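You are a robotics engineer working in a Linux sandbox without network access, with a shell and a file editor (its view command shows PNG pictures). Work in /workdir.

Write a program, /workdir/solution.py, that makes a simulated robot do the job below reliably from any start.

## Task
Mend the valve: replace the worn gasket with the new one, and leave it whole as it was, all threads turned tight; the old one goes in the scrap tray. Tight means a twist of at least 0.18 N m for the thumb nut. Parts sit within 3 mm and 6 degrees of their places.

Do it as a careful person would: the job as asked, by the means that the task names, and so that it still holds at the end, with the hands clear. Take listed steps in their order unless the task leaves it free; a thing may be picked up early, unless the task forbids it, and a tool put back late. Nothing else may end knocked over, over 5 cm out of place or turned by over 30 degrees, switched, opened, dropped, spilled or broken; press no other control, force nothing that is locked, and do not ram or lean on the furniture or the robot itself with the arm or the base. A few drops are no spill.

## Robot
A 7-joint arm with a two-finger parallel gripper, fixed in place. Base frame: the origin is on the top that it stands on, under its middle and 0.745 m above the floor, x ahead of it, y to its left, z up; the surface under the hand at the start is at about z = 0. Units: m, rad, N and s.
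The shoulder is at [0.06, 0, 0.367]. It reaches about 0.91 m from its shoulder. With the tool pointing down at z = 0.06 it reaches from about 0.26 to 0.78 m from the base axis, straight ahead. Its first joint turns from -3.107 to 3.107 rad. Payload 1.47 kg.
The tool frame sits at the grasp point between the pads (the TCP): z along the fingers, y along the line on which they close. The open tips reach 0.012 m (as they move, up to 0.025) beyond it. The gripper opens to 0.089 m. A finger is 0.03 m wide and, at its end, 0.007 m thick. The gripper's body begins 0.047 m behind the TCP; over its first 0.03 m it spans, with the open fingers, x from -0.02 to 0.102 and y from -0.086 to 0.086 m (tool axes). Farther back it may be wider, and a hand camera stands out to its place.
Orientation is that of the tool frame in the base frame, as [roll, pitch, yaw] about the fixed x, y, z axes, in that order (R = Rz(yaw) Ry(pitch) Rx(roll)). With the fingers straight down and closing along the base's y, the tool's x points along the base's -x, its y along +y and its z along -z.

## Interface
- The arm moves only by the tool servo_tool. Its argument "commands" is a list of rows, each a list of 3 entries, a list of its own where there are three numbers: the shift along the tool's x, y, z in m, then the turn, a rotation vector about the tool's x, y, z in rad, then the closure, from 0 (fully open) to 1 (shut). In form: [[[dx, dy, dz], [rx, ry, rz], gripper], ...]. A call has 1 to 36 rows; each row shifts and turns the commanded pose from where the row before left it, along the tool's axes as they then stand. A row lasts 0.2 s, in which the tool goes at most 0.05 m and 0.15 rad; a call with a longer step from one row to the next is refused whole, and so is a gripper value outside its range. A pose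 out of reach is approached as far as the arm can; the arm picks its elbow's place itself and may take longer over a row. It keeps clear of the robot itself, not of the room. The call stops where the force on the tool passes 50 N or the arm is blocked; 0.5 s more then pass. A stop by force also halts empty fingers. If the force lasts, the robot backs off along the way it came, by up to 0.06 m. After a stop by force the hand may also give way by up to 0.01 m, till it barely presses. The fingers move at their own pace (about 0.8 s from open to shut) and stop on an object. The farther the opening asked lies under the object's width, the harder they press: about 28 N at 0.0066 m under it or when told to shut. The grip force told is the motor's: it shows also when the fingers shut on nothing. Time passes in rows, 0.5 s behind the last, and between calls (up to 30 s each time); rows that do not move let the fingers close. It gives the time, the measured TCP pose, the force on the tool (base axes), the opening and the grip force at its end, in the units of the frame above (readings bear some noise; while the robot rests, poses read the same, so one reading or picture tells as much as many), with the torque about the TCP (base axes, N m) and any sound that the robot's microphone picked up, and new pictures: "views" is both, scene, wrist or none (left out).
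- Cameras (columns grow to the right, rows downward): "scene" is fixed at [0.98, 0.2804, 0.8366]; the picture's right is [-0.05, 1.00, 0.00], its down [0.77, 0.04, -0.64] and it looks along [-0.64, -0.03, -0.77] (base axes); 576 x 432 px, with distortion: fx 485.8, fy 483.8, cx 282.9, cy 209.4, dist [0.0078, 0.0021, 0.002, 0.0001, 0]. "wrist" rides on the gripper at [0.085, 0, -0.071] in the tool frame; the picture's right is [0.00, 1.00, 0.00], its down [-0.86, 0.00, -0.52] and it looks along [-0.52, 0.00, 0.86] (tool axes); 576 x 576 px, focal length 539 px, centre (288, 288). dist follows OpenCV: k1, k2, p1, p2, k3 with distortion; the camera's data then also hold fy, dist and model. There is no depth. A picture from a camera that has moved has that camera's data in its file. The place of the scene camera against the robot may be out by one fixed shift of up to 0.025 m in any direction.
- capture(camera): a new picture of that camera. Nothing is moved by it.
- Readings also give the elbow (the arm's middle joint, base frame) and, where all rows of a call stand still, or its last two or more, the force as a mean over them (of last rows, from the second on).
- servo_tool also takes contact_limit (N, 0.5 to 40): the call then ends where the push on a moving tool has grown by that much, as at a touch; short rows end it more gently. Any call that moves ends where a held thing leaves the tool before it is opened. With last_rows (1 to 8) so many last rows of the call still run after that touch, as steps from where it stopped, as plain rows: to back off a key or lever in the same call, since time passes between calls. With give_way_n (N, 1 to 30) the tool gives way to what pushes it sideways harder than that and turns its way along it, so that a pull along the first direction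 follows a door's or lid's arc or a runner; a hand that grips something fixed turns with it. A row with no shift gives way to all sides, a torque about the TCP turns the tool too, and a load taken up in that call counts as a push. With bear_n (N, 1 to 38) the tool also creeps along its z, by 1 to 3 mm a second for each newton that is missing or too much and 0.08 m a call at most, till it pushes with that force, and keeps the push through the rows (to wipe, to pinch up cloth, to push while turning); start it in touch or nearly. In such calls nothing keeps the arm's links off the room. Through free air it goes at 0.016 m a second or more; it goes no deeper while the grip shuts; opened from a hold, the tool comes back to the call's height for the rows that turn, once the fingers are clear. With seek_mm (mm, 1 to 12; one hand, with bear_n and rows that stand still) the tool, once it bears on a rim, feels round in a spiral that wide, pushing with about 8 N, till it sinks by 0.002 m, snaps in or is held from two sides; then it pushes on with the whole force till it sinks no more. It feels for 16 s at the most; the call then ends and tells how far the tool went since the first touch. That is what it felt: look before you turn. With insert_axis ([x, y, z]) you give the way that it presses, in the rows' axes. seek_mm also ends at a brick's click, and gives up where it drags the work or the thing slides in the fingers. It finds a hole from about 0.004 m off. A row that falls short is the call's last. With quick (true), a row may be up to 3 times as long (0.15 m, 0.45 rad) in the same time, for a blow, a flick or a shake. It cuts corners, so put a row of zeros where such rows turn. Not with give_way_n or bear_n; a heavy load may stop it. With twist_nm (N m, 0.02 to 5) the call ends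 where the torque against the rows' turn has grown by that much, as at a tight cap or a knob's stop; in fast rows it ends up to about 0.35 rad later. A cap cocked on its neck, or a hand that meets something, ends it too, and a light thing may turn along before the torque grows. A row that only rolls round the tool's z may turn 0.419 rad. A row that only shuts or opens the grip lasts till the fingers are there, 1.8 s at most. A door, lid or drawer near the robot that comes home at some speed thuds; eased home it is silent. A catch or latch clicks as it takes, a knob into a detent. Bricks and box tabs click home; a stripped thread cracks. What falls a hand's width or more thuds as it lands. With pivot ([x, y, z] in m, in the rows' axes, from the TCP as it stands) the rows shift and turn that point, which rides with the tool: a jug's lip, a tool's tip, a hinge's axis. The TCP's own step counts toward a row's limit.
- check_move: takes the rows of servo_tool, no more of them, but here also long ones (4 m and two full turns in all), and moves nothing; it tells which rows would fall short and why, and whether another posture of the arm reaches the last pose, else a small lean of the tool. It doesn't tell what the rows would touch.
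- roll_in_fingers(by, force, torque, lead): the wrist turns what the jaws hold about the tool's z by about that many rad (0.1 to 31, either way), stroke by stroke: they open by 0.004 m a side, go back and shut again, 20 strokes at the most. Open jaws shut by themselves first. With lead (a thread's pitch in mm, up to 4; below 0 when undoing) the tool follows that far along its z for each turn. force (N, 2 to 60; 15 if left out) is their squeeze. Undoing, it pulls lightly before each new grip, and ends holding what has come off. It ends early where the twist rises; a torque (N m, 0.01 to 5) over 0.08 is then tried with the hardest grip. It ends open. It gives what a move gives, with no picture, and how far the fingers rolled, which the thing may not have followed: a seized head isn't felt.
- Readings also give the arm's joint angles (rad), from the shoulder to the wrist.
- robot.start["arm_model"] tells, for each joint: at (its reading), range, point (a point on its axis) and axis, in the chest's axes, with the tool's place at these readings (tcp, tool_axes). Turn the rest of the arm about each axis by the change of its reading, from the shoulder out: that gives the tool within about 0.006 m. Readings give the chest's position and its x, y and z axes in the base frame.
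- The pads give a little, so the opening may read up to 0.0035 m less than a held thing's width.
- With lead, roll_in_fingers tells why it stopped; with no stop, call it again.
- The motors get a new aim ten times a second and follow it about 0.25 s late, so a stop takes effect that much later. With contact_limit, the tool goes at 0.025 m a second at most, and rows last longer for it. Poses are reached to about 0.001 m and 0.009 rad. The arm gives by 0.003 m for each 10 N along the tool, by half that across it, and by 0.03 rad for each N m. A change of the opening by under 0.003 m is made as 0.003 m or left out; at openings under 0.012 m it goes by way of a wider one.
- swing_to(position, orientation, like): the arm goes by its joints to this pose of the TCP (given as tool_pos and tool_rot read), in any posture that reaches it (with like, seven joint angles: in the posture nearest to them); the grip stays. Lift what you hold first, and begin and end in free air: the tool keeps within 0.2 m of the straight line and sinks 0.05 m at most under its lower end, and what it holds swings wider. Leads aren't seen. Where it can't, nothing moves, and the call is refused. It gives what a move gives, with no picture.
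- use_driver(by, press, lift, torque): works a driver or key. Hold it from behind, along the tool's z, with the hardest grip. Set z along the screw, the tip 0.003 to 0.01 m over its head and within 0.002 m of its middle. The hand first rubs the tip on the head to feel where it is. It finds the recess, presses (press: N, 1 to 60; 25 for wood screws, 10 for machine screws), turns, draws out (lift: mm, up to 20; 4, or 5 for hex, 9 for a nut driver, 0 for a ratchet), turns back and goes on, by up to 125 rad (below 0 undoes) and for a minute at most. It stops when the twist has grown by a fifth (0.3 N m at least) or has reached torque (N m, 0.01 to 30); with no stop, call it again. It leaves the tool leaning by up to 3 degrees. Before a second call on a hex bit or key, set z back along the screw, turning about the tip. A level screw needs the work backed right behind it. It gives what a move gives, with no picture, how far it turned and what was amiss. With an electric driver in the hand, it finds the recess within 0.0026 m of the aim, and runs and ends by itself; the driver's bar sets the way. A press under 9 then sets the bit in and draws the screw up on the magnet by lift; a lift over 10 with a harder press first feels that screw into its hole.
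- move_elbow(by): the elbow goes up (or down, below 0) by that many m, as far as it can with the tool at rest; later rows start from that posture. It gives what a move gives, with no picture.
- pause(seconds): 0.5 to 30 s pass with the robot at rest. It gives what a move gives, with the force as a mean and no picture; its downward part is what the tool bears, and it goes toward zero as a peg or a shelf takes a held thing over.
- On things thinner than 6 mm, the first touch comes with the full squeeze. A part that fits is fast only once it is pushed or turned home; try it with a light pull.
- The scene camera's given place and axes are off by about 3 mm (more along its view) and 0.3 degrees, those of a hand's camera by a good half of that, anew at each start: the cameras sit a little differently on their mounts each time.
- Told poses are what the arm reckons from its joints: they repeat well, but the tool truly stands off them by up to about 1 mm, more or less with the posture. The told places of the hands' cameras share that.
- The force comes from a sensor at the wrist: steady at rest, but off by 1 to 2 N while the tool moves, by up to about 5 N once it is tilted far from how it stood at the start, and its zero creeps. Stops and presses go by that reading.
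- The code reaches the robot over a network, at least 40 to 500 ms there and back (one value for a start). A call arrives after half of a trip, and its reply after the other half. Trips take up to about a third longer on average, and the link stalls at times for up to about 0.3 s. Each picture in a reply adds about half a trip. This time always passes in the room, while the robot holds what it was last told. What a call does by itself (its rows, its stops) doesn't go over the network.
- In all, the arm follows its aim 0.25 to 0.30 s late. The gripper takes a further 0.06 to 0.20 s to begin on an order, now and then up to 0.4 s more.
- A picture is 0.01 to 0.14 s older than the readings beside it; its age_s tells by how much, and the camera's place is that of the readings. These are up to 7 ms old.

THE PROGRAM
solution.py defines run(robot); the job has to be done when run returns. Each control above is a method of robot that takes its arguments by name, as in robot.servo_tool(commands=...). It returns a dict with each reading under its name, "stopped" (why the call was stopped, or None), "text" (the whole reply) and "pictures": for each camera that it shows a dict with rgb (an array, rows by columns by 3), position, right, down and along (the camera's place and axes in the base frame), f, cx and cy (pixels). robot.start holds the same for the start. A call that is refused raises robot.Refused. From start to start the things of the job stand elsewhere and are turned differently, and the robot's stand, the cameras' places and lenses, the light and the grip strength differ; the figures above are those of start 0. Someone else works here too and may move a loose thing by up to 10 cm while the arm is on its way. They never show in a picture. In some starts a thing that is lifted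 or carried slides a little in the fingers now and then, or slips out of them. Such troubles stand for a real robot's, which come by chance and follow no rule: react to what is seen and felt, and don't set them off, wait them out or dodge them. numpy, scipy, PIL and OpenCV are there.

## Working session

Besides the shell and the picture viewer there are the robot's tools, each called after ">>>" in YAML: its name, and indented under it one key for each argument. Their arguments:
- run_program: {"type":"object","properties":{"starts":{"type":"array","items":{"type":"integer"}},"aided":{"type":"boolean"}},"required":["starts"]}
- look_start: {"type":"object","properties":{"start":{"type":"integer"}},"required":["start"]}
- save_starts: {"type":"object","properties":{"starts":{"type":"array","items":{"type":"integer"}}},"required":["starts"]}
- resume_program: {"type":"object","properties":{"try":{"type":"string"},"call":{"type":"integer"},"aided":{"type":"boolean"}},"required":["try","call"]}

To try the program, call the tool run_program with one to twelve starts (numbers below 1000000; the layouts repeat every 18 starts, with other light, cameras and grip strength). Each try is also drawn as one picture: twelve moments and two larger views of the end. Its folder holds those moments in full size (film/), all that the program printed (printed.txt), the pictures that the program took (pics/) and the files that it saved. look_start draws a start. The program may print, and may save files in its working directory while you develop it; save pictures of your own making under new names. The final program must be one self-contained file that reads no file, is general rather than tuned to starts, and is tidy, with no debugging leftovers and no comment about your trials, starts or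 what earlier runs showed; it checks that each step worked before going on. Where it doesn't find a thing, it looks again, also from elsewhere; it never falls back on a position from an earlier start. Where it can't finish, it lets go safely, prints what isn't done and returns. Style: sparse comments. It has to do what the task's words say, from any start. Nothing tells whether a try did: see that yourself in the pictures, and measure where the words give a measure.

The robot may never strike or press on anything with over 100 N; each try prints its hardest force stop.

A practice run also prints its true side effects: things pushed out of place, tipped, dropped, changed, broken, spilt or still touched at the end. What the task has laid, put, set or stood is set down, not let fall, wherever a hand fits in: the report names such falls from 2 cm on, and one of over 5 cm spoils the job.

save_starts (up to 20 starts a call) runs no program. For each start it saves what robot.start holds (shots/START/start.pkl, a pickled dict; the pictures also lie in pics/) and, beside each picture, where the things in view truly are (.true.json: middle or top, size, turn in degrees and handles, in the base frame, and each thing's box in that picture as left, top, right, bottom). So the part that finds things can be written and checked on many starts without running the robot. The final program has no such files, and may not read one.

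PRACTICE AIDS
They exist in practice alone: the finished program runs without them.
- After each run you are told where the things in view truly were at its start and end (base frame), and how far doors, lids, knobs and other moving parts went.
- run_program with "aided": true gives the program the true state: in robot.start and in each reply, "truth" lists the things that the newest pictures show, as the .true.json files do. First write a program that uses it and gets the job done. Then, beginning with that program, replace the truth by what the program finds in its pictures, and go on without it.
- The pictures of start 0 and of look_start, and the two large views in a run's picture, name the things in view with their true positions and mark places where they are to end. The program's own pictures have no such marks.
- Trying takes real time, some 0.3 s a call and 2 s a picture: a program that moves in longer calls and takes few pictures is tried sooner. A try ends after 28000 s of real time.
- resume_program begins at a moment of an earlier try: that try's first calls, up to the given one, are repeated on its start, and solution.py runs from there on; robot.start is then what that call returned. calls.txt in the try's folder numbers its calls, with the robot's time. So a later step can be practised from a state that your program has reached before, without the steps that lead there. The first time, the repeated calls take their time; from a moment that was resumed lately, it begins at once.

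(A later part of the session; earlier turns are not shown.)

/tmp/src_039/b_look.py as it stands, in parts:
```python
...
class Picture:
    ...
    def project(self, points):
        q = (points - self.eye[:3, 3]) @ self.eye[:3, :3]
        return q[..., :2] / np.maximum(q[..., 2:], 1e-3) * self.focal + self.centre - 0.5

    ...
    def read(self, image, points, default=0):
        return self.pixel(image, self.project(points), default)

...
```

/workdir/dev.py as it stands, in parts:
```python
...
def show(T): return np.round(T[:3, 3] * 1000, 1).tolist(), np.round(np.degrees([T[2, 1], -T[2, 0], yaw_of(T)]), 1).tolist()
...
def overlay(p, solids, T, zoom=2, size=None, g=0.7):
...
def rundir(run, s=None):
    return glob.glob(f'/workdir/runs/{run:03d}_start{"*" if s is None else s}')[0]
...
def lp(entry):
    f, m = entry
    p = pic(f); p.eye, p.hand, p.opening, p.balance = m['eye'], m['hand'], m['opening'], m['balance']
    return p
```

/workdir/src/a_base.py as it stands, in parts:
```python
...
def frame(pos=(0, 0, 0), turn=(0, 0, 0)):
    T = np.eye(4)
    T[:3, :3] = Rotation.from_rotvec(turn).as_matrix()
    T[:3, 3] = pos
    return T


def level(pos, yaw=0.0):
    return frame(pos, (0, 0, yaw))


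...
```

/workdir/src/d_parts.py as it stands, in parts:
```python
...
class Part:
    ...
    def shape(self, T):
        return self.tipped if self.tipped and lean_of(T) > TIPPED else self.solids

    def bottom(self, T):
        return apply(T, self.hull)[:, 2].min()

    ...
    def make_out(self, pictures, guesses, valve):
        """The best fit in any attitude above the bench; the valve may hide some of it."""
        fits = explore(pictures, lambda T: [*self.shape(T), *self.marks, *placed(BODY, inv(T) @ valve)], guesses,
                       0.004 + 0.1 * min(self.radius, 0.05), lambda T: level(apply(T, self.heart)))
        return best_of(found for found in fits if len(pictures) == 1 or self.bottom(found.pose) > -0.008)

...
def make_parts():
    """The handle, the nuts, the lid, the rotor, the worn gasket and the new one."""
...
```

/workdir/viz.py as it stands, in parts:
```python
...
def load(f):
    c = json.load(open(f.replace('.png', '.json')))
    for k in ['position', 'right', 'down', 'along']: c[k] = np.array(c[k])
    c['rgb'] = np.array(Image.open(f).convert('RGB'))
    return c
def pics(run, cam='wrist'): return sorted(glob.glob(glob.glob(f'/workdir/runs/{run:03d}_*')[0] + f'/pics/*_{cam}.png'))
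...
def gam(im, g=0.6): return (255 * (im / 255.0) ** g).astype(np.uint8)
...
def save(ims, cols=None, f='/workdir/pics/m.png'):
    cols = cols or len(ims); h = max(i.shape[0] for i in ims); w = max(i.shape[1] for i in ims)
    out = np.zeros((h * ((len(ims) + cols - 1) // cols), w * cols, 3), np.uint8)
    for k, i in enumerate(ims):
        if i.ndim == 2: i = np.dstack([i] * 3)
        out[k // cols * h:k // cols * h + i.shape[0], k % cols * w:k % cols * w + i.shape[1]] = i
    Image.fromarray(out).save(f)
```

View /workdir/runs/040_start68/film.png

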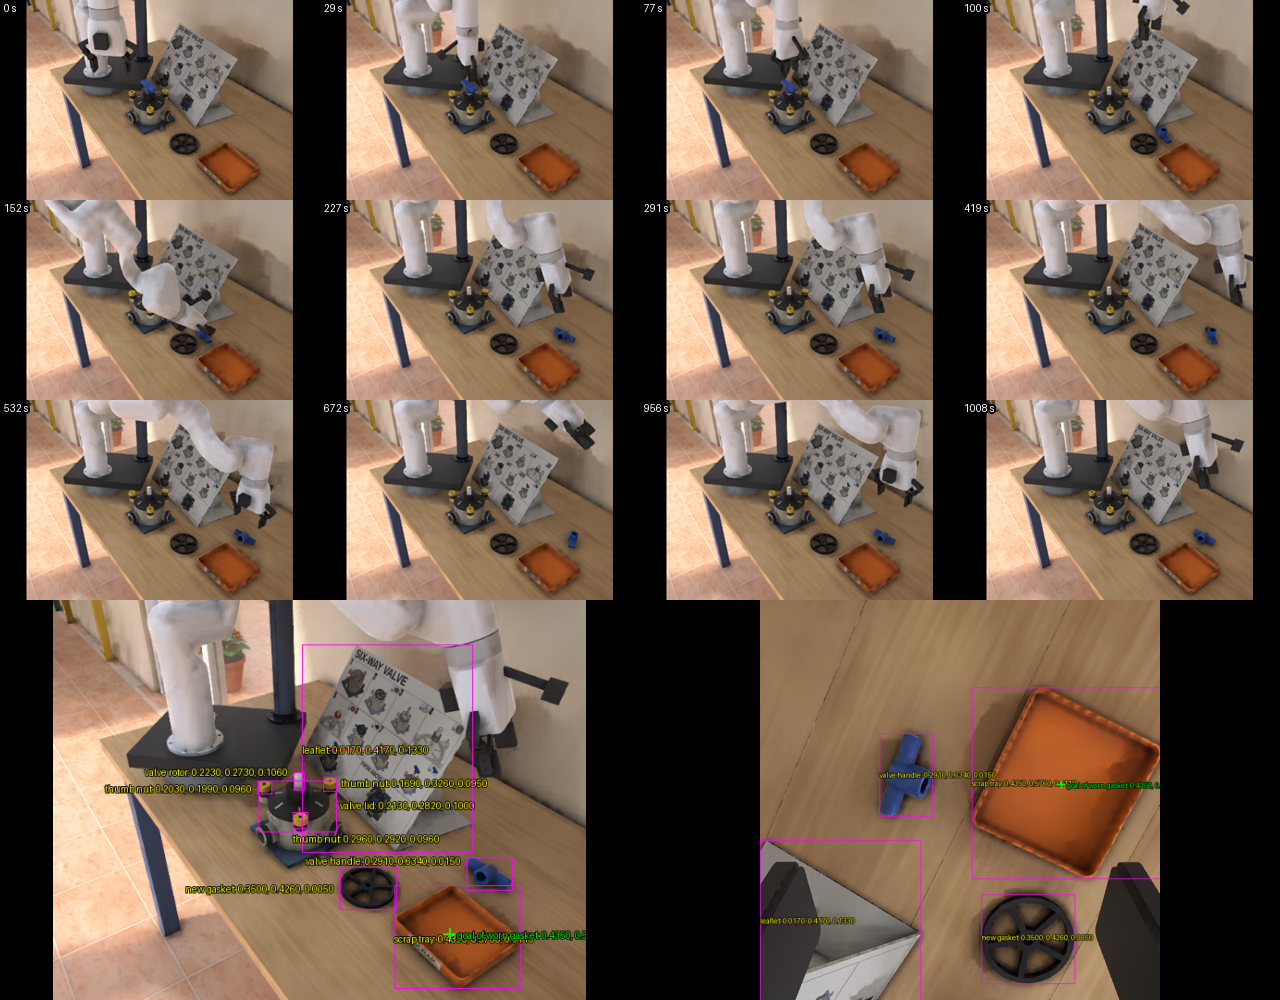

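```bash
cd /workdir && for f in runs/040_start6[13]/log.txt runs/028_start{18,19,21,22,30}/log.txt runs/029_start{22,37}/log.txt; do echo "== $f"; grep -B3 -A3 "left the tool" $f | cut -c1-190; done | head -90
```

```text
== runs/040_start61/log.txt
329  856.9   see rotor #83 [0.83] shift 0.5 [504.0, 412.1, -0.1] [0.0, -0.0, 21.6] | true [0.504, 0.413, 0.043] yaw 20.0 tilt 0 err [0.0, -0.9, -0.6] dyaw 1.6
331  859.9   see rotor #84 [0.8] shift 0.2 [504.0, 412.3, -0.0] [0.0, -0.0, 22.1] | true [0.504, 0.413, 0.043] yaw 20.0 tilt 0 err [0.0, -0.7, -0.5] dyaw 2.1
334  864.7   hand rotor #85 [0.81, 0.81] chg [-0.0, 0.2, -0.1] [-0.1, 0.3, 0.0] w 0.0177 27.8 | true [0.504, 0.412, 0.043] yaw 20.0 tilt 0 err [0.1, 0.4, -0.8] dyaw 2.1
337  871.2     servo_tool {} z 0.2029 F [0.3, -0.2, 0.3] T 0.01 w 0.0 ['heard: thud'] stopped in row 9: the held thing left the tool; cp is now the measured one
337  871.2 RAISE LOST a part slipped out of the fingers
337  871.2    seen scene [('new gasket', [0.223, 0.272, 0.059], 45.0, 0), ('valve rotor', [0.379, 0.371, 0.043], 33.0, 0), ('valve spring', [0.38, 0.372, 0.021], 32.0, 0), ('thrust washer', 
337  871.2    seen wrist [('new gasket', [0.223, 0.272, 0.059], 45.0, 0), ('valve rotor', [0.379, 0.371, 0.043], 33.0, 0), ('valve spring', [0.38, 0.372, 0.021], 32.0, 0), ('thrust washer', 
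== runs/040_start63/log.txt
335  887.4   see rotor #87 [0.69] shift 1.7 [403.6, -250.4, 48.2] [23.5, 44.9, -50.5] | true [0.411, -0.288, 0.027] yaw 178.0 tilt 118 err [0.3, 0.8, 1.3] dyaw 131.5
337  890.2   see rotor #88 [0.5] shift 0.4 [403.5, -250.7, 48.4] [23.5, 44.8, -50.3] | true [0.411, -0.288, 0.027] yaw 178.0 tilt 118 err [0.3, 0.5, 1.5] dyaw 131.7
341  902.0   hand rotor #89 [0.4, 0.53] chg [-4.8, 6.6, -2.8] [6.2, 2.6, -0.0] w 0.0155 27.9 | true [0.411, -0.283, 0.027] yaw 179.0 tilt 118 err [0.8, -3.0, 6.5] dyaw 123.0
343  905.2     servo_tool {} z 0.1113 F [0.5, 0.4, -0.4] T 0.0 w 0.0 [] stopped in row 3: the held thing left the tool; cp is now the measured one
343  905.2 RAISE LOST a part slipped out of the fingers
343  905.2    seen scene [('new gasket', [0.363, -0.388, 0.005], 172.0, 0), ('valve rotor', [0.413, -0.282, 0.027], -178.0, 118), ('valve spring', [0.417, -0.294, 0.019], 163.0, 120), ('thru
343  905.2    seen wrist [('new gasket', [0.363, -0.388, 0.005], 172.0, 0), ('valve rotor', [0.413, -0.282, 0.027], -178.0, 118), ('valve spring', [0.417, -0.294, 0.019], 163.0, 120), ('thru
== runs/028_start18/log.txt
168  447.1   see rotor #30 [0.81] shift 1.0 [330.3, 306.0, 63.7] [0.0, -0.0, 46.1] | true [0.329, 0.307, 0.106] yaw 45.0 tilt 0 err [1.3, -1.0, 0.2] dyaw 1.1
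170  449.4   see rotor #31 [0.85] shift 0.2 [330.4, 306.0, 63.9] [0.0, -0.0, 45.6] | true [0.329, 0.307, 0.106] yaw 45.0 tilt 0 err [1.4, -1.0, 0.4] dyaw 0.6
173  454.8   hand rotor #32 [0.88, 0.88] chg [0.2, -0.8, -0.0] [-0.1, 0.0, 0.5] w 0.0181 27.8 | true [0.33, 0.307, 0.106] yaw 45.0 tilt 0 err [0.3, -0.9, 0.6] dyaw 1.2
174  457.5     servo_tool {} z 0.1775 F [-0.9, 0.3, -0.2] T 0.01 w 0.0 [] stopped in row 5: the held thing left the tool; cp is now the measured one
174  457.5 RAISE DROPPED it slipped out of the fingers
174  457.5 FIND rotor
176  461.7     at [0.85 0.5  0.33 0.   0.17] [ 0.13 -0.02  0.71  2.09  0.02  0.9  -0.01]
== runs/028_start19/log.txt
== runs/028_start21/log.txt
== runs/028_start22/log.txt
== runs/028_start30/log.txt
186  442.3   see worn gasket #34 [0.73] shift 0.4 [222.2, 342.0, 53.7] [0.0, -0.0, 45.1] | true [0.223, 0.343, 0.059] yaw 45.0 tilt 0 err [-0.8, -1.0, -0.8] dyaw 0.1
188  444.2   see worn gasket #35 [0.69] shift 0.2 [222.3, 341.8, 53.6] [0.0, -0.0, 45.0] | true [0.223, 0.343, 0.059] yaw 45.0 tilt 0 err [-0.7, -1.2, -0.9] dyaw -0.0
191  447.8   hand worn gasket #36 [0.64, 0.65] chg [-1.1, -0.4, 0.2] [-0.1, 0.2, -0.1] w 0.0071 28.0 | true [0.223, 0.342, 0.059] yaw 45.0 tilt 0 err [-1.0, -1.2, -0.9] dyaw -0.2
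194  453.5     servo_tool {} z 0.1873 F [-0.7, -0.9, -0.2] T -0.07 w 0.0 [] stopped in row 6: the held thing left the tool; cp is now the measured one
194  453.5 RAISE DROPPED it slipped out of the fingers
194  453.5 FIND worn gasket
197  461.0 UNTWIST [-1.021, -0.014, 2.138, 2.063, 0.019, 0.857, -0.016] [1.12 0.52 0.34 0.   0.   0.22 0.  ]
== runs/029_start22/log.txt
174  475.8   see rotor #30 [0.82] shift 1.3 [259.0, 309.2, 63.8] [0.0, -0.0, 46.3] | true [0.258, 0.308, 0.106] yaw 45.0 tilt 0 err [1.0, 1.2, 0.3] dyaw 1.3
176  478.3   see rotor #31 [0.85] shift 0.5 [258.8, 308.8, 64.2] [0.0, -0.0, 46.2] | true [0.258, 0.308, 0.106] yaw 45.0 tilt 0 err [0.8, 0.8, 0.7] dyaw 1.2
179  483.9   hand rotor #32 [0.87, 0.86] chg [-0.7, 0.5, -0.4] [0.1, 0.2, -0.5] w 0.0172 27.7 | true [0.258, 0.308, 0.106] yaw 45.0 tilt 0 err [0.5, 0.9, 0.4] dyaw 0.7
182  490.5     servo_tool {} z 0.2017 F [0.2, -0.2, 0.4] T -0.01 w 0.0 [] stopped in row 6: the held thing left the tool; cp is now the measured one
182  490.5 RAISE DROPPED it slipped out of the fingers
182  490.5    seen scene [('new gasket', [0.459, 0.361, 0.005], 84.0, 0), ('valve rotor', [0.476, 0.419, 0.03], 168.0, 123), ('valve spring', [0.474, 0.431, 0.02], -175.0, 124), ('thrust was
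182  490.5    seen wrist [('new gasket', [0.459, 0.361, 0.005], 84.0, 0), ('valve rotor', [0.476, 0.419, 0.03], 168.0, 123), ('valve spring', [0.474, 0.431, 0.02], -175.0, 124), ('thrust was
== runs/029_start37/log.txt
368  877.0   see thumb nut #69 [0.81] shift 0.3 [172.3, 663.3, 0.4] [-0.0, -0.1, -60.2] | true [0.172, 0.664, 0.01] yaw 14.0 tilt 0 err [0.3, -0.6, -0.1] dyaw 0.0
370  879.2   see thumb nut #70 [0.74] shift 0.2 [172.1, 663.4, 0.3] [-0.0, -0.1, -60.2] | true [0.172, 0.664, 0.01] yaw 14.0 tilt 0 err [0.1, -0.6, -0.2] dyaw 0.0
373  883.7   hand thumb nut #71 [0.5, 0.52] chg [0.7, 0.5, -1.2] [0.1, 0.1, 0.0] w 0.0249 27.7 | true [0.173, 0.663, 0.01] yaw 13.0 tilt 0 err [-0.2, 0.6, 0.1] dyaw 0.0
376  890.3     servo_tool {} z 0.2012 F [-0.5, 0.4, 0.2] T -0.02 w 0.0 ['heard: thud'] stopped in row 6: the held thing left the tool; cp is now the measured one
376  890.3 RAISE DROPPED it slipped out of the fingers
376  890.3    seen scene [('valve rotor', [0.223, 0.342, 0.106], 44.0, 0), ('valve lid', [0.214, 0.352, 0.1], 45.0, 0), ('thumb nut', [0.169, 0.397, 0.096], 112.0, 0), ('thumb nut', [0.203, 
376  890.3    seen wrist [('valve rotor', [0.223, 0.342, 0.106], 44.0, 0), ('valve lid', [0.214, 0.352, 0.1], 45.0, 0), ('thumb nut', [0.169, 0.397, 0.096], 112.0, 0), ('thumb nut', [0.203, 
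```

```bash
cd /workdir && for s in 65 67; do echo == $s; grep -A400 "CARRY rotor" runs/040_start$s/log.txt | grep -v "     at \|seen \|EXAMINE\|examined\|make_out 1\|recheck" | cut -c1-220 | head -50; done
```

```text
== 65
344 1010.5 CARRY rotor
344 1010.5   reach rotor [-0.26  0.46  0.15 -0.01 -0.    0.   -0.  ] awk 0.00
347 1016.5   see rotor #85 [0.85] shift 0.7 [500.1, -115.5, 63.7] [0.0, -0.0, 0.9] | true [0.5, -0.115, 0.106] yaw 0.0 tilt 0 err [0.1, -0.5, 0.2] dyaw 0.9
349 1019.8   see rotor #86 [0.87] shift 0.4 [500.0, -115.8, 63.5] [0.0, -0.0, 0.9] | true [0.5, -0.115, 0.106] yaw 0.0 tilt 0 err [-0.0, -0.8, 0.0] dyaw 0.9
352 1025.2   hand rotor #87 [0.87, 0.88] chg [0.0, -0.4, -0.1] [-0.1, 0.1, 0.5] w 0.0176 27.5 | true [0.5, -0.115, 0.106] yaw 0.0 tilt 0 err [0.1, -1.0, -0.2] dyaw 1.4
356 1032.6 INJECTED at [386.7, -97.4, 202.9] [-0.0, 0.1, 107.3]
356 1032.6 RAISE LOST it slipped out of the fingers
358 1036.9 FIND rotor
368 1057.5     make_out 3 q 0.91 ('[466.8, -107.8, 89.1] [0.1, 0.3, 49.4]', 'lean 180', 'bottom 4.1') # [91, 92, 93]
368 1057.5   found #90 [0.04, 0.33] [466.8, -107.8, 89.1] [-0.3, 0.0, -51.6] lean 180 | true [0.467, -0.108, 0.123] yaw -4.0 tilt 0 err [-0.0, 0.3, -76.4] dyaw -47.6
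368 1057.5 TURNOVER rotor
368 1057.5   reach rotor [-0.21  0.44  0.02  0.88  0.   -0.87  0.  ] awk 38.86
371 1070.5 RAISE LOST the rotor is not where it was
373 1073.9 FIND rotor
383 1096.3     make_out 3 q 0.95 ('[466.8, -107.9, 88.5] [0.4, -0.4, 139.8]', 'lean 179', 'bottom 3.4') # [96, 97, 98]
383 1096.3   found #95 [0.33, 1.0] [466.8, -107.9, 88.5] [-0.5, -0.3, -110.4] lean 179 | true [0.467, -0.108, 0.123] yaw -4.0 tilt 0 err [0.2, 0.2, -77.0] dyaw -106.4
383 1096.3 TURNOVER rotor
383 1096.3   reach rotor [-0.24  0.44  0.02  0.39  0.   -0.86 -0.  ] awk 38.47
386 1108.0   see rotor #99 [0.38] shift 3.0 [464.1, -108.5, 89.7] [-0.5, -0.3, -111.3] | true [0.467, -0.108, 0.123] yaw -4.0 tilt 0 err [-2.5, -0.5, -75.7] dyaw -107.3
388 1111.2   see rotor #100 [0.58] shift 2.7 [466.2, -107.6, 91.1] [-0.5, -0.3, -111.9] | true [0.467, -0.108, 0.123] yaw -4.0 tilt 0 err [-0.4, 0.5, -74.4] dyaw -107.9
391 1114.5   see rotor #101 [0.61] shift 0.4 [466.4, -107.8, 91.4] [-0.5, -0.3, -112.2] | true [0.467, -0.108, 0.123] yaw -4.0 tilt 0 err [-0.1, 0.3, -74.1] dyaw -108.2
393 1117.8   see rotor #102 [0.56] shift 0.2 [466.6, -107.9, 91.3] [-0.5, -0.3, -112.3] | true [0.467, -0.108, 0.123] yaw -4.0 tilt 0 err [-0.0, 0.2, -74.2] dyaw -108.3
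394 1121.6     servo_tool {'contact_limit': 5} z 0.1026 F [0.0, 0.6, 2.5] T 0.06 w 0.0252 [] stopped in row 12: touch; cp now lies on the row's line, as far along as the tool got
395 1123.6     servo_tool {'contact_limit': 8} z 0.1028 F [0.4, 0.1, 3.3] T 0.01 w 0.0252 [] stopped in row 6: touch; cp now lies on the row's line, as far along as the tool got
395 1123.6 RAISE BLOCKED the fingers would not go round the rotor
397 1126.6 FIND rotor
407 1148.6     make_out 3 q 0.98 ('[481.2, -117.4, 86.8] [11.9, 14.3, -132.8]', 'lean 161', 'bottom 3.4') # [104, 105, 106]
407 1148.6   found #103 [1.0] [481.2, -117.4, 86.8] [16.0, 9.5, -113.2] lean 161 | true [0.492, -0.116, 0.119] yaw 8.0 tilt 18 err [-24.5, -3.2, -72.4] dyaw -121.2
410 1155.8 TURNOVER rotor
410 1155.8   reach rotor [-0.32  0.4   0.03 -2.69  0.   -0.54  0.  ] awk 3.66
413 1174.2   see rotor #108 [0.64] shift 4.0 [485.2, -117.4, 87.2] [15.8, 9.9, -115.7] | true [0.492, -0.116, 0.119] yaw 8.0 tilt 18 err [-20.6, -2.9, -71.9] dyaw -123.7
415 1177.5   see rotor #109 [0.67] shift 1.6 [486.7, -117.8, 87.3] [16.0, 9.6, -114.0] | true [0.492, -0.116, 0.119] yaw 8.0 tilt 18 err [-19.0, -3.5, -71.8] dyaw -122.0
416 1182.3     servo_tool {'contact_limit': 5} z 0.1013 F [-0.8, 0.8, 1.4] T -0.03 w 0.0248 [] stopped in row 17: touch; cp now lies on the row's line, as far along as the tool got
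417 1184.9     servo_tool {'contact_limit': 8} z 0.0938 F [-1.4, 1.6, 1.4] T 0.01 w 0.0252 [] stopped in row 9: touch; cp now lies on the row's line, as far along as the tool got
417 1184.9 RAISE BLOCKED the fingers would not go round the rotor
419 1187.8 FIND rotor
429 1213.8     make_out 3 q 0.97 ('[481.1, -117.4, 86.5] [-17.7, -5.9, 78.9]', 'lean 161', 'bottom 3.1') # [111, 112, 113]
429 1213.8   found #110 [1.0] [481.1, -117.4, 86.5] [16.0, 9.5, -113.3] lean 161 | true [0.492, -0.116, 0.119] yaw 8.0 tilt 18 err [-24.6, -3.2, -72.7] dyaw -121.3
433 1222.9 TURNOVER rotor
433 1222.9   reach rotor [-0.32  0.4   0.03 -2.69  0.   -0.54 -0.  ] awk 5.82
436 1241.3   see rotor #115 [0.61] shift 4.3 [485.3, -117.1, 87.1] [15.8, 9.8, -115.5] | true [0.492, -0.116, 0.119] yaw 8.0 tilt 18 err [-20.4, -2.6, -72.1] dyaw -123.5
438 1244.6   see rotor #116 [0.65] shift 1.2 [486.6, -117.1, 87.2] [15.9, 9.7, -114.6] | true [0.492, -0.116, 0.119] yaw 8.0 tilt 18 err [-19.2, -2.8, -72.0] dyaw -122.6
439 1249.4     servo_tool {'contact_limit': 5} z 0.1005 F [-0.6, 0.0, 1.2] T 0.0 w 0.0252 [] stopped in row 17: touch; cp now lies on the row's line, as far along as the tool got
440 1251.9     servo_tool {'contact_limit': 8} z 0.0936 F [-1.7, 1.8, 0.5] T 0.0 w 0.0248 [] stopped in row 8: touch; cp now lies on the row's line, as far along as the tool got
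440 1251.9 RAISE BLOCKED the fingers would not go round the rotor
442 1254.8 FIND rotor
452 1280.9     make_out 3 q 0.97 ('[481.3, -117.4, 86.5] [17.0, 7.0, -103.3]', 'lean 161', 'bottom 3.0') # [118, 119, 120]
452 1280.9   found #117 [1.0] [481.3, -117.4, 83.5] [16.1, 9.0, -110.1] lean 161 | true [0.492, -0.116, 0.119] yaw 8.0 tilt 18 err [-24.3, -3.5, -75.7] dyaw -118.1
455 1288.2 TURNOVER rotor
455 1288.2   reach rotor [-0.32  0.4   0.03 -2.66 -0.   -0.54 -0.  ] awk 10.90
== 67
190  520.3 CARRY rotor
193  528.4   reach rotor [ 1.09  0.43  0.15 -0.04  0.    0.   -0.  ] awk 0.00
196  539.1   see rotor #41 [0.81] shift 0.7 [257.4, 378.6, 63.7] [0.0, -0.0, 44.8] | true [0.258, 0.378, 0.106] yaw 44.0 tilt 0 err [-0.6, 0.6, 0.2] dyaw 0.8
198  541.9   see rotor #42 [0.83] shift 0.3 [257.4, 378.9, 63.7] [0.0, -0.0, 45.8] | true [0.258, 0.378, 0.106] yaw 44.0 tilt 0 err [-0.6, 0.9, 0.2] dyaw 1.8
201  546.5   hand rotor #43 [0.87, 0.86] chg [-0.2, -0.1, -0.6] [-0.0, 0.1, -0.5] w 0.0177 27.5 | true [0.258, 0.378, 0.106] yaw 44.0 tilt 0 err [-0.6, 1.0, -0.2] dyaw 1.3
205  552.7 INJECTED at [260.7, 278.0, 202.8] [-0.1, -0.1, -43.3]
205  552.7 RAISE LOST it slipped out of the fingers
207  555.8 FIND rotor
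217  572.7     make_out 3 q 0.99 ('[256.7, 363.0, 85.7] [-9.0, 16.1, -125.3]', 'lean 161', 'bottom 2.2') # [47, 48, 49]
217  572.7   found #46 [0.11, 0.53] [256.7, 363.0, 83.5] [12.0, -14.0, 43.3] lean 161 | true [0.258, 0.373, 0.118] yaw 38.0 tilt 17 err [-2.8, -23.6, -74.7] dyaw 5.3
220  579.3 TURNOVER rotor
221  579.3   reach rotor [ 1.03  0.37  0.03 -2.71  0.   -0.54  0.  ] awk 6.73
224  597.0   see rotor #52 [0.51] shift 5.8 [257.2, 368.6, 84.5] [11.9, -14.1, 44.0] | true [0.258, 0.373, 0.118] yaw 38.0 tilt 17 err [-2.1, -18.0, -73.7] dyaw 6.0
226  599.7   see rotor #53 [0.7] shift 2.7 [259.0, 370.7, 84.6] [11.5, -14.4, 47.1] | true [0.258, 0.373, 0.118] yaw 38.0 tilt 17 err [-0.0, -16.0, -73.6] dyaw 9.1
229  602.2   see rotor #54 [0.53] shift 3.7 [257.3, 367.4, 85.1] [11.8, -14.2, 44.7] | true [0.258, 0.373, 0.118] yaw 38.0 tilt 17 err [-2.0, -19.2, -73.1] dyaw 6.7
231  605.0   see rotor #55 [0.7] shift 2.2 [257.8, 369.6, 85.3] [11.8, -14.2, 45.1] | true [0.258, 0.373, 0.118] yaw 38.0 tilt 17 err [-1.4, -17.1, -72.9] dyaw 7.1
234  607.6   see rotor #56 [0.56] shift 2.9 [257.5, 366.8, 85.5] [11.8, -14.2, 45.0] | true [0.258, 0.373, 0.118] yaw 38.0 tilt 17 err [-1.8, -19.9, -72.8] dyaw 7.0
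236  610.3   see rotor #57 [0.74] shift 1.9 [257.3, 368.6, 85.8] [11.9, -14.1, 44.3] | true [0.258, 0.373, 0.118] yaw 38.0 tilt 17 err [-2.0, -18.0, -72.4] dyaw 6.3
237  613.1     servo_tool {'contact_limit': 5} z 0.1175 F [-0.5, -0.5, 3.2] T -0.01 w 0.0248 [] stopped in row 10: touch; cp now lies on the row's line, as far along as the tool got
238  614.4     servo_tool {'contact_limit': 8} z 0.1175 F [-0.8, -0.5, 3.4] T -0.03 w 0.0248 [] stopped in row 3: touch; cp now lies on the row's line, as far along as the tool got
238  614.4 RAISE BLOCKED the fingers would not go round the rotor
240  616.9 FIND rotor
250  639.8     make_out 3 q 0.99 ('[256.6, 363.2, 86.0] [10.3, 14.8, -59.7]', 'lean 162', 'bottom 2.4') # [59, 60, 61]
250  639.8   found #58 [0.98] [256.6, 363.2, 83.6] [11.4, -14.0, 46.4] lean 162 | true [0.258, 0.373, 0.118] yaw 38.0 tilt 17 err [-2.4, -23.2, -74.7] dyaw 8.4
255  649.5 TURNOVER rotor
256  649.5   reach rotor [ 1.03  0.37  0.03 -2.68  0.   -0.55  0.  ] awk 8.71
259  666.9   see rotor #65 [0.52] shift 5.8 [257.1, 368.9, 84.7] [11.6, -13.8, 44.5] | true [0.258, 0.373, 0.118] yaw 38.0 tilt 17 err [-2.2, -17.4, -73.6] dyaw 6.5
261  669.6   see rotor #66 [0.71] shift 2.2 [258.4, 370.7, 84.9] [11.3, -14.1, 46.7] | true [0.258, 0.373, 0.118] yaw 38.0 tilt 17 err [-0.6, -15.7, -73.4] dyaw 8.7
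264  672.2   see rotor #67 [0.56] shift 3.6 [256.9, 367.4, 85.4] [11.6, -13.8, 44.4] | true [0.258, 0.373, 0.118] yaw 38.0 tilt 17 err [-2.4, -18.9, -72.9] dyaw 6.4
266  674.9   see rotor #68 [0.68] shift 1.4 [256.9, 368.7, 85.9] [11.7, -13.8, 44.0] | true [0.258, 0.373, 0.118] yaw 38.0 tilt 17 err [-2.5, -17.6, -72.4] dyaw 6.0
267  677.7     servo_tool {'contact_limit': 5} z 0.1175 F [-1.0, -0.1, 2.0] T 0.0 w 0.0248 [] stopped in row 10: touch; cp now lies on the row's line, as far along as the tool got
268  679.1     servo_tool {'contact_limit': 8} z 0.1175 F [-1.2, -0.3, 2.2] T 0.01 w 0.0248 [] stopped in row 4: touch; cp now lies on the row's line, as far along as the tool got
268  679.1 RAISE BLOCKED the fingers would not go round the rotor
270  681.6 FIND rotor
280  704.5     make_out 3 q 0.99 ('[256.5, 363.2, 86.0] [-17.9, 4.0, -173.7]', 'lean 161', 'bottom 2.4') # [70, 71, 72]
280  704.5   found #69 [0.99] [256.5, 363.2, 83.6] [11.9, -13.9, 43.0] lean 161 | true [0.258, 0.373, 0.118] yaw 38.0 tilt 17 err [-3.0, -23.3, -74.7] dyaw 5.0
285  714.4 TURNOVER rotor
286  714.4   reach rotor [ 1.03  0.37  0.03 -2.71  0.   -0.55 -0.  ] awk 10.80
289  732.0   see rotor #76 [0.49] shift 6.1 [258.2, 369.0, 84.3] [11.6, -14.2, 46.2] | true [0.258, 0.373, 0.118] yaw 38.0 tilt 17 err [-0.9, -17.6, -74.0] dyaw 8.2
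291  733.3   see rotor #77 [0.53] shift 1.5 [257.4, 367.9, 84.9] [11.8, -14.0, 44.4] | true [0.258, 0.373, 0.118] yaw 38.0 tilt 17 err [-2.0, -18.6, -73.4] dyaw 6.4
293  736.1   see rotor #78 [0.68] shift 2.7 [259.3, 369.9, 84.9] [11.5, -14.2, 46.5] | true [0.258, 0.373, 0.118] yaw 38.0 tilt 17 err [0.2, -16.7, -73.4] dyaw 8.5
296  738.6   see rotor #79 [0.56] shift 3.3 [257.7, 367.0, 85.3] [11.7, -14.1, 44.7] | true [0.258, 0.373, 0.118] yaw 38.0 tilt 17 err [-1.5, -19.6, -72.9] dyaw 6.7
298  741.4   see rotor #80 [0.71] shift 2.5 [257.8, 369.4, 85.4] [11.7, -14.1, 44.9] | true [0.258, 0.373, 0.118] yaw 38.0 tilt 17 err [-1.4, -17.1, -72.9] dyaw 6.9
301  743.9   see rotor #81 [0.54] shift 2.5 [257.4, 367.0, 85.7] [11.8, -14.0, 44.6] | true [0.258, 0.373, 0.118] yaw 38.0 tilt 17 err [-1.9, -19.5, -72.6] dyaw 6.6
303  746.6   see rotor #82 [0.72] shift 1.1 [257.2, 368.1, 85.8] [11.8, -14.0, 44.1] | true [0.258, 0.373, 0.118] yaw 38.0 tilt 17 err [-2.1, -18.5, -72.5] dyaw 6.1
304  749.5     servo_tool {'contact_limit': 5} z 0.1173 F [-0.2, -0.7, 3.6] T 0.0 w 0.0255 [] stopped in row 10: touch; cp now lies on the row's line, as far along as the tool got
305  750.8     servo_tool {'contact_limit': 8} z 0.1174 F [-0.9, -0.2, 3.3] T -0.04 w 0.0255 [] stopped in row 3: touch; cp now lies on the row's line, as far along as the tool got
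305  750.8 RAISE BLOCKED the fingers would not go round the rotor
307  753.3 FIND rotor
317  776.2     make_out 3 q 0.99 ('[256.7, 363.1, 86.1] [-4.6, 17.4, -111.7]', 'lean 162', 'bottom 2.5') # [84, 85, 86]
```

```bash
cd /workdir && cat >> dev.py <<'E'
def logged(run, s=None):
    d = rundir(run, s)
    meta = pickle.load(open(glob.glob(d + '/**/pics.pkl', recursive=True)[0], 'rb'))
    fs = sorted(glob.glob(d + '/pics/*.png'), key=lambda f: (int(f.split('/')[-1].split('_')[0]), f))
    return list(zip(fs[2:], meta))
def crop(p, point, size=380, zoom=2, g=0.8):
    im = cv2.resize(gam(p.rgb, g), None, fx=zoom, fy=zoom, interpolation=cv2.INTER_CUBIC)
    c = np.clip((p.project(np.array(point, float)) * zoom).astype(int), size // 2, np.array(im.shape[1::-1]) - size // 2)
    return im[c[1] - size // 2:c[1] + size // 2, c[0] - size // 2:c[0] + size // 2]
E
grep -A400 "CARRY rotor" runs/040_start63/log.txt | grep -v "     at \|seen \|EXAMINE\|examined\|make_out 1\|recheck" | cut -c1-220 | head -64
python3 - <<'E'
exec(open('/workdir/dev.py').read())
ims = []
L = logged(40, 65); ims += [crop(lp(L[i]), (0.467, -0.108, 0.11), 560) for i in (91, 92, 104)]
L = logged(40, 63); ims += [crop(lp(L[i]), (0.411, -0.28, 0.03), 560) for i in (84, 85, 88)]
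save(ims, 3)
E
```

```text
225  624.9 CARRY rotor
228  631.8   reach rotor [-0.62  0.26  0.15  0.1  -0.    0.   -0.  ] awk 0.79
231  643.9   see rotor #50 [0.82] shift 0.8 [271.8, -151.2, 63.8] [0.0, -0.0, -42.9] | true [0.272, -0.151, 0.106] yaw -44.0 tilt 0 err [-0.2, -0.2, 0.3] dyaw 1.1
233  646.8   see rotor #51 [0.85] shift 0.4 [272.0, -151.2, 64.1] [0.0, -0.0, -42.9] | true [0.272, -0.151, 0.106] yaw -44.0 tilt 0 err [0.0, -0.2, 0.6] dyaw 1.1
236  651.6   hand rotor #52 [0.9, 0.88] chg [0.4, 0.2, -0.3] [-0.0, 0.1, 0.5] w 0.0176 27.7 | true [0.272, -0.151, 0.106] yaw -44.0 tilt 0 err [0.2, -0.3, 0.1] dyaw 1.6
240  658.6 INJECTED at [367.6, -276.9, 202.5] [0.0, -0.0, 88.7]
240  658.6 RAISE LOST it slipped out of the fingers
242  661.8 FIND rotor
253  684.5     make_out 3 q 0.28 ('[512.8, -92.3, 73.3] [-24.1, 35.9, 83.0]', 'lean 131', 'bottom 10.4') # [56, 57, 58]
262  699.3     make_out 3 q 0.79 ('[402.7, -249.4, 47.3] [-49.2, 12.0, -153.9]', 'lean 118', 'bottom -0.9') # [59, 60, 61]
262  699.3   found #55 [0.21, 0.45] [402.7, -249.4, 48.2] [23.7, 44.8, -49.8] lean 118 | true [0.411, -0.288, 0.027] yaw 179.0 tilt 118 err [-0.2, 1.9, 1.3] dyaw 131.2
265  705.8 TURNOVER rotor
266  705.8   reach rotor [-0.74  0.48  0.03 -0.62  0.   -0.49  0.  ] awk 1.64
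269  720.8   see rotor #64 [0.68] shift 1.1 [403.3, -248.9, 47.4] [23.7, 44.8, -49.6] | true [0.411, -0.288, 0.027] yaw 179.0 tilt 118 err [0.4, 2.5, 0.6] dyaw 131.4
271  723.7   see rotor #65 [0.56] shift 1.1 [403.2, -247.8, 47.7] [23.6, 44.8, -50.1] | true [0.411, -0.288, 0.027] yaw 179.0 tilt 118 err [0.1, 3.4, 0.8] dyaw 130.9
272  731.5     servo_tool {'contact_limit': 5} z 0.0375 F [0.4, 0.3, 0.3] T 0.04 w 0.0248 [] stopped in row 34: touch; cp now lies on the row's line, as far along as the tool got
273  733.4     servo_tool {'contact_limit': 8} z 0.0368 F [0.4, 0.3, 0.0] T 0.05 w 0.0248 [] stopped in row 6: touch; cp now lies on the row's line, as far along as the tool got
273  733.4 RAISE BLOCKED the fingers would not go round the rotor
275  736.0 FIND rotor
285  758.2     make_out 3 q 0.82 ('[402.7, -249.4, 47.2] [-34.2, 37.4, -119.9]', 'lean 118', 'bottom -1.0') # [67, 68, 69]
285  758.2   found #66 [0.86] [402.7, -249.4, 48.2] [23.7, 44.8, -49.7] lean 118 | true [0.411, -0.288, 0.027] yaw 179.0 tilt 118 err [-0.2, 1.9, 1.3] dyaw 131.3
290  768.0 FIND thumb nut
298  783.6     make_out 3 q 0.92 ('[348.9, -309.6, 0.0] [1.5, 1.8, 126.4]', 'lean 2', 'bottom -0.3') # [73, 74, 75]
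298  783.6   found #72 [0.98, 0.0, 0.0, 0.0, 0.0] [349.0, -309.1, 0.0] [0.0, -0.0, 160.1] lean 0 | true [0.349, -0.31, 0.01] yaw 78.0 tilt 0 err [-0.0, 0.9, -0.5] dyaw 0.0
301  790.9 TURNOVER rotor
302  790.9   reach rotor [-0.72  0.47  0.03 -0.63  0.   -0.31  0.  ] awk 1.59
305  805.7   see rotor #78 [0.6] shift 0.8 [403.3, -249.0, 48.0] [23.6, 44.8, -50.0] | true [0.411, -0.288, 0.027] yaw 179.0 tilt 118 err [0.3, 2.3, 1.2] dyaw 131.0
307  808.5   see rotor #79 [0.57] shift 0.9 [403.2, -248.1, 48.0] [23.6, 44.9, -50.1] | true [0.411, -0.288, 0.027] yaw 179.0 tilt 118 err [0.1, 3.1, 1.1] dyaw 130.9
308  816.1     servo_tool {'contact_limit': 5} z 0.0434 F [0.4, 0.1, 0.9] T 0.02 w 0.0252 [] stopped in row 33: touch; cp now lies on the row's line, as far along as the tool got
309  818.4     servo_tool {'contact_limit': 8} z 0.0406 F [-0.3, 0.3, 2.7] T 0.04 w 0.0252 [] stopped in row 8: touch; cp now lies on the row's line, as far along as the tool got
309  818.4 RAISE BLOCKED the fingers would not go round the rotor
311  821.0 FIND rotor
321  842.7     make_out 3 q 0.75 ('[402.4, -249.3, 45.8] [35.0, 36.6, -34.0]', 'lean 118', 'bottom -2.4') # [81, 82, 83]
321  842.7   found #80 [0.89] [402.4, -249.3, 48.2] [23.6, 44.8, -50.0] lean 118 | true [0.411, -0.288, 0.027] yaw 178.0 tilt 118 err [-0.7, 2.0, 1.3] dyaw 132.0
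326  853.5 TURNOVER rotor
327  853.5   reach rotor [-0.73  0.48  0.04 -0.62  0.    0.04  0.  ] awk 0.95
329  867.5 UNTWIST [1.515, -0.55, -2.229, 2.07, -0.641, 0.792, 1.035] [-0.77  0.51  0.17 -0.59  0.    0.03  0.  ]
332  875.8 SWING [-0.674, -0.096, -0.056, 2.03, -0.007, 1.171, 0.007]
335  887.4   see rotor #87 [0.69] shift 1.7 [403.6, -250.4, 48.2] [23.5, 44.9, -50.5] | true [0.411, -0.288, 0.027] yaw 178.0 tilt 118 err [0.3, 0.8, 1.3] dyaw 131.5
337  890.2   see rotor #88 [0.5] shift 0.4 [403.5, -250.7, 48.4] [23.5, 44.8, -50.3] | true [0.411, -0.288, 0.027] yaw 178.0 tilt 118 err [0.3, 0.5, 1.5] dyaw 131.7
341  902.0   hand rotor #89 [0.4, 0.53] chg [-4.8, 6.6, -2.8] [6.2, 2.6, -0.0] w 0.0155 27.9 | true [0.411, -0.283, 0.027] yaw 179.0 tilt 118 err [0.8, -3.0, 6.5] dyaw 123.0
343  905.2     servo_tool {} z 0.1113 F [0.5, 0.4, -0.4] T 0.0 w 0.0 [] stopped in row 3: the held thing left the tool; cp is now the measured one
343  905.2 RAISE LOST a part slipped out of the fingers
345  908.6 FIND rotor
355  929.4     make_out 3 q 0.40 ('[279.3, -151.1, 46.4] [1.1, -0.8, -44.7]', 'lean 1', 'bottom 45.7') # [93, 94, 95]
362  940.1     make_out 3 q 0.81 ('[401.6, -244.3, 47.2] [33.6, 37.9, -32.7]', 'lean 118', 'bottom -0.9') # [96, 97, 98]
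362  940.1   found #92 [0.43, 0.46] [401.6, -244.3, 48.1] [25.0, 44.0, -44.7] lean 118 | true [0.413, -0.282, 0.027] yaw -178.0 tilt 118 err [-1.2, 1.6, 1.2] dyaw 133.3
365  946.7 FIND thumb nut
373  962.5     make_out 3 q 0.94 ('[446.8, -301.7, 0.1] [-1.0, -0.8, 173.7]', 'lean 1', 'bottom -0.1') # [101, 102, 103]
373  962.5   found #100 [0.0, 0.91] [446.9, -302.0, 0.0] [0.0, -0.0, 179.9] lean 0 | true [0.447, -0.303, 0.01] yaw 85.0 tilt 0 err [-0.1, 1.0, -0.5] dyaw 0.0
373  962.5 TURNOVER rotor
376  969.8   reach rotor [-0.72  0.48  0.03 -0.58  0.    0.21 -0.  ] awk 1.89
379  982.4   see rotor #105 [0.8] shift 0.9 [402.2, -244.9, 48.0] [24.9, 44.1, -44.9] | true [0.413, -0.282, 0.027] yaw -178.0 tilt 118 err [-0.7, 0.9, 1.1] dyaw 133.1
381  985.2   see rotor #106 [0.74] shift 1.0 [402.1, -244.0, 48.3] [24.9, 44.1, -45.1] | true [0.413, -0.282, 0.027] yaw -178.0 tilt 118 err [-0.8, 1.9, 1.4] dyaw 132.9
385  997.7   hand rotor #107 [0.0, 0.55] chg [-7.5, -0.2, -4.7] [1.5, 3.6, 0.0] w 0.0181 27.4 | true [0.41, -0.274, 0.027] yaw -177.0 tilt 118 err [-2.3, -3.9, 5.8] dyaw 132.3
389 1009.3     servo_tool {'contact_limit': 4} z 0.108 F [0.0, -0.7, -0.2] T 0.0 w 0.0181 [] stopped in row 17: touch; cp now lies on the row's line, as far along as the tool got
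391 1012.5   turned [449.5, -475.6, 44.7] [22.1, 39.0, -30.4] lean 51 hand [-0.89  0.66  0.1  -0.16 -0.    1.44  0.  ]
391 1012.5 FIND rotor
401 1032.6     make_out 3 q 0.76 ('[455.4, -482.6, 1.2] [-1.6, 0.4, -107.8]', 'lean 2', 'bottom 0.2') # [109, 110, 111]
401 1032.6   found #108 [0.45] [455.6, -482.7, -0.5] [0.0, -0.0, -30.4] lean 0 | true [0.455, -0.484, 0.043] yaw -115.0 tilt 0 err [0.6, 1.3, -1.0] dyaw 84.6
401 1032.6 CARRY worn gasket
404 1040.1   reach worn gasket [-0.51  0.27  0.09 -1.84 -0.    0.44  0.  ] awk 0.41
407 1056.3   see worn gasket #113 [0.7] shift 0.2 [272.3, -151.4, 53.9] [0.0, -0.0, -44.9] | true [0.272, -0.152, 0.059] yaw -45.0 tilt 0 err [0.3, 0.6, -0.6] dyaw 0.1
409 1059.2   see worn gasket #114 [0.68] shift 0.3 [272.4, -151.1, 53.8] [0.0, -0.0, -44.8] | true [0.272, -0.152, 0.059] yaw -45.0 tilt 0 err [0.4, 0.9, -0.7] dyaw 0.2
```

View /workdir/pics/m.png

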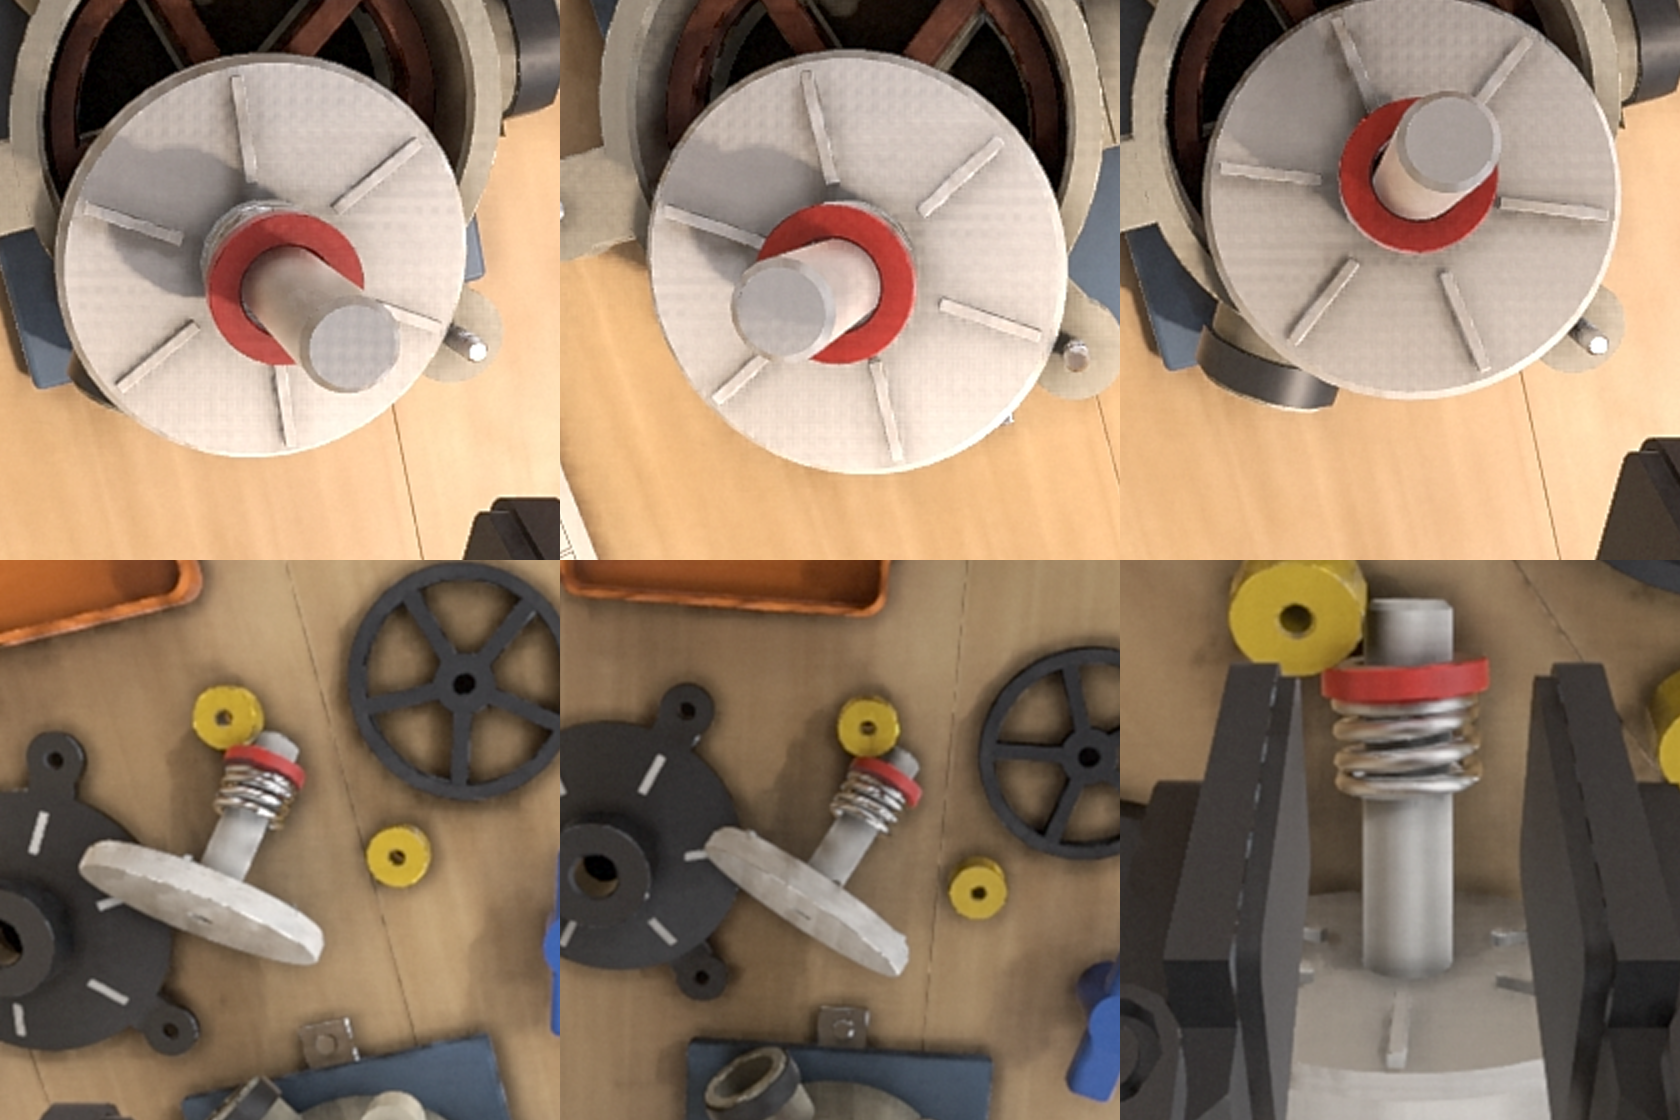

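```bash
cd /workdir && python3 - <<'E'
exec(open('/workdir/dev.py').read())
ims = []
L = logged(40, 68)
h = make_parts()[0]
valve = level((0.223, 0.272, 0), np.radians(45))
ps = [lp(L[i]) for i in (24, 25, 26)]
r = h.make_out(ps, [frame((0.28, 0.635, 0.012)) @ T for T in h.attitudes], valve)
print(r.quality, show(r.pose), h.bottom(r.pose))
for i in (24, 27, 28, 40):
    p = lp(L[i]); ims.append(crop(p, (0.28, 0.635, 0.015), 560, 2))
for i in (24, 27, 28, 40):
    p = lp(L[i]); ims.append(overlay(p, h.solids, r.pose, 2, 560))
save(ims, 4)
E
```

```text
0.9341231 ([293.2, 623.8, 18.5], [55.5, 0.6, -130.4]) -0.004588514792109366
```

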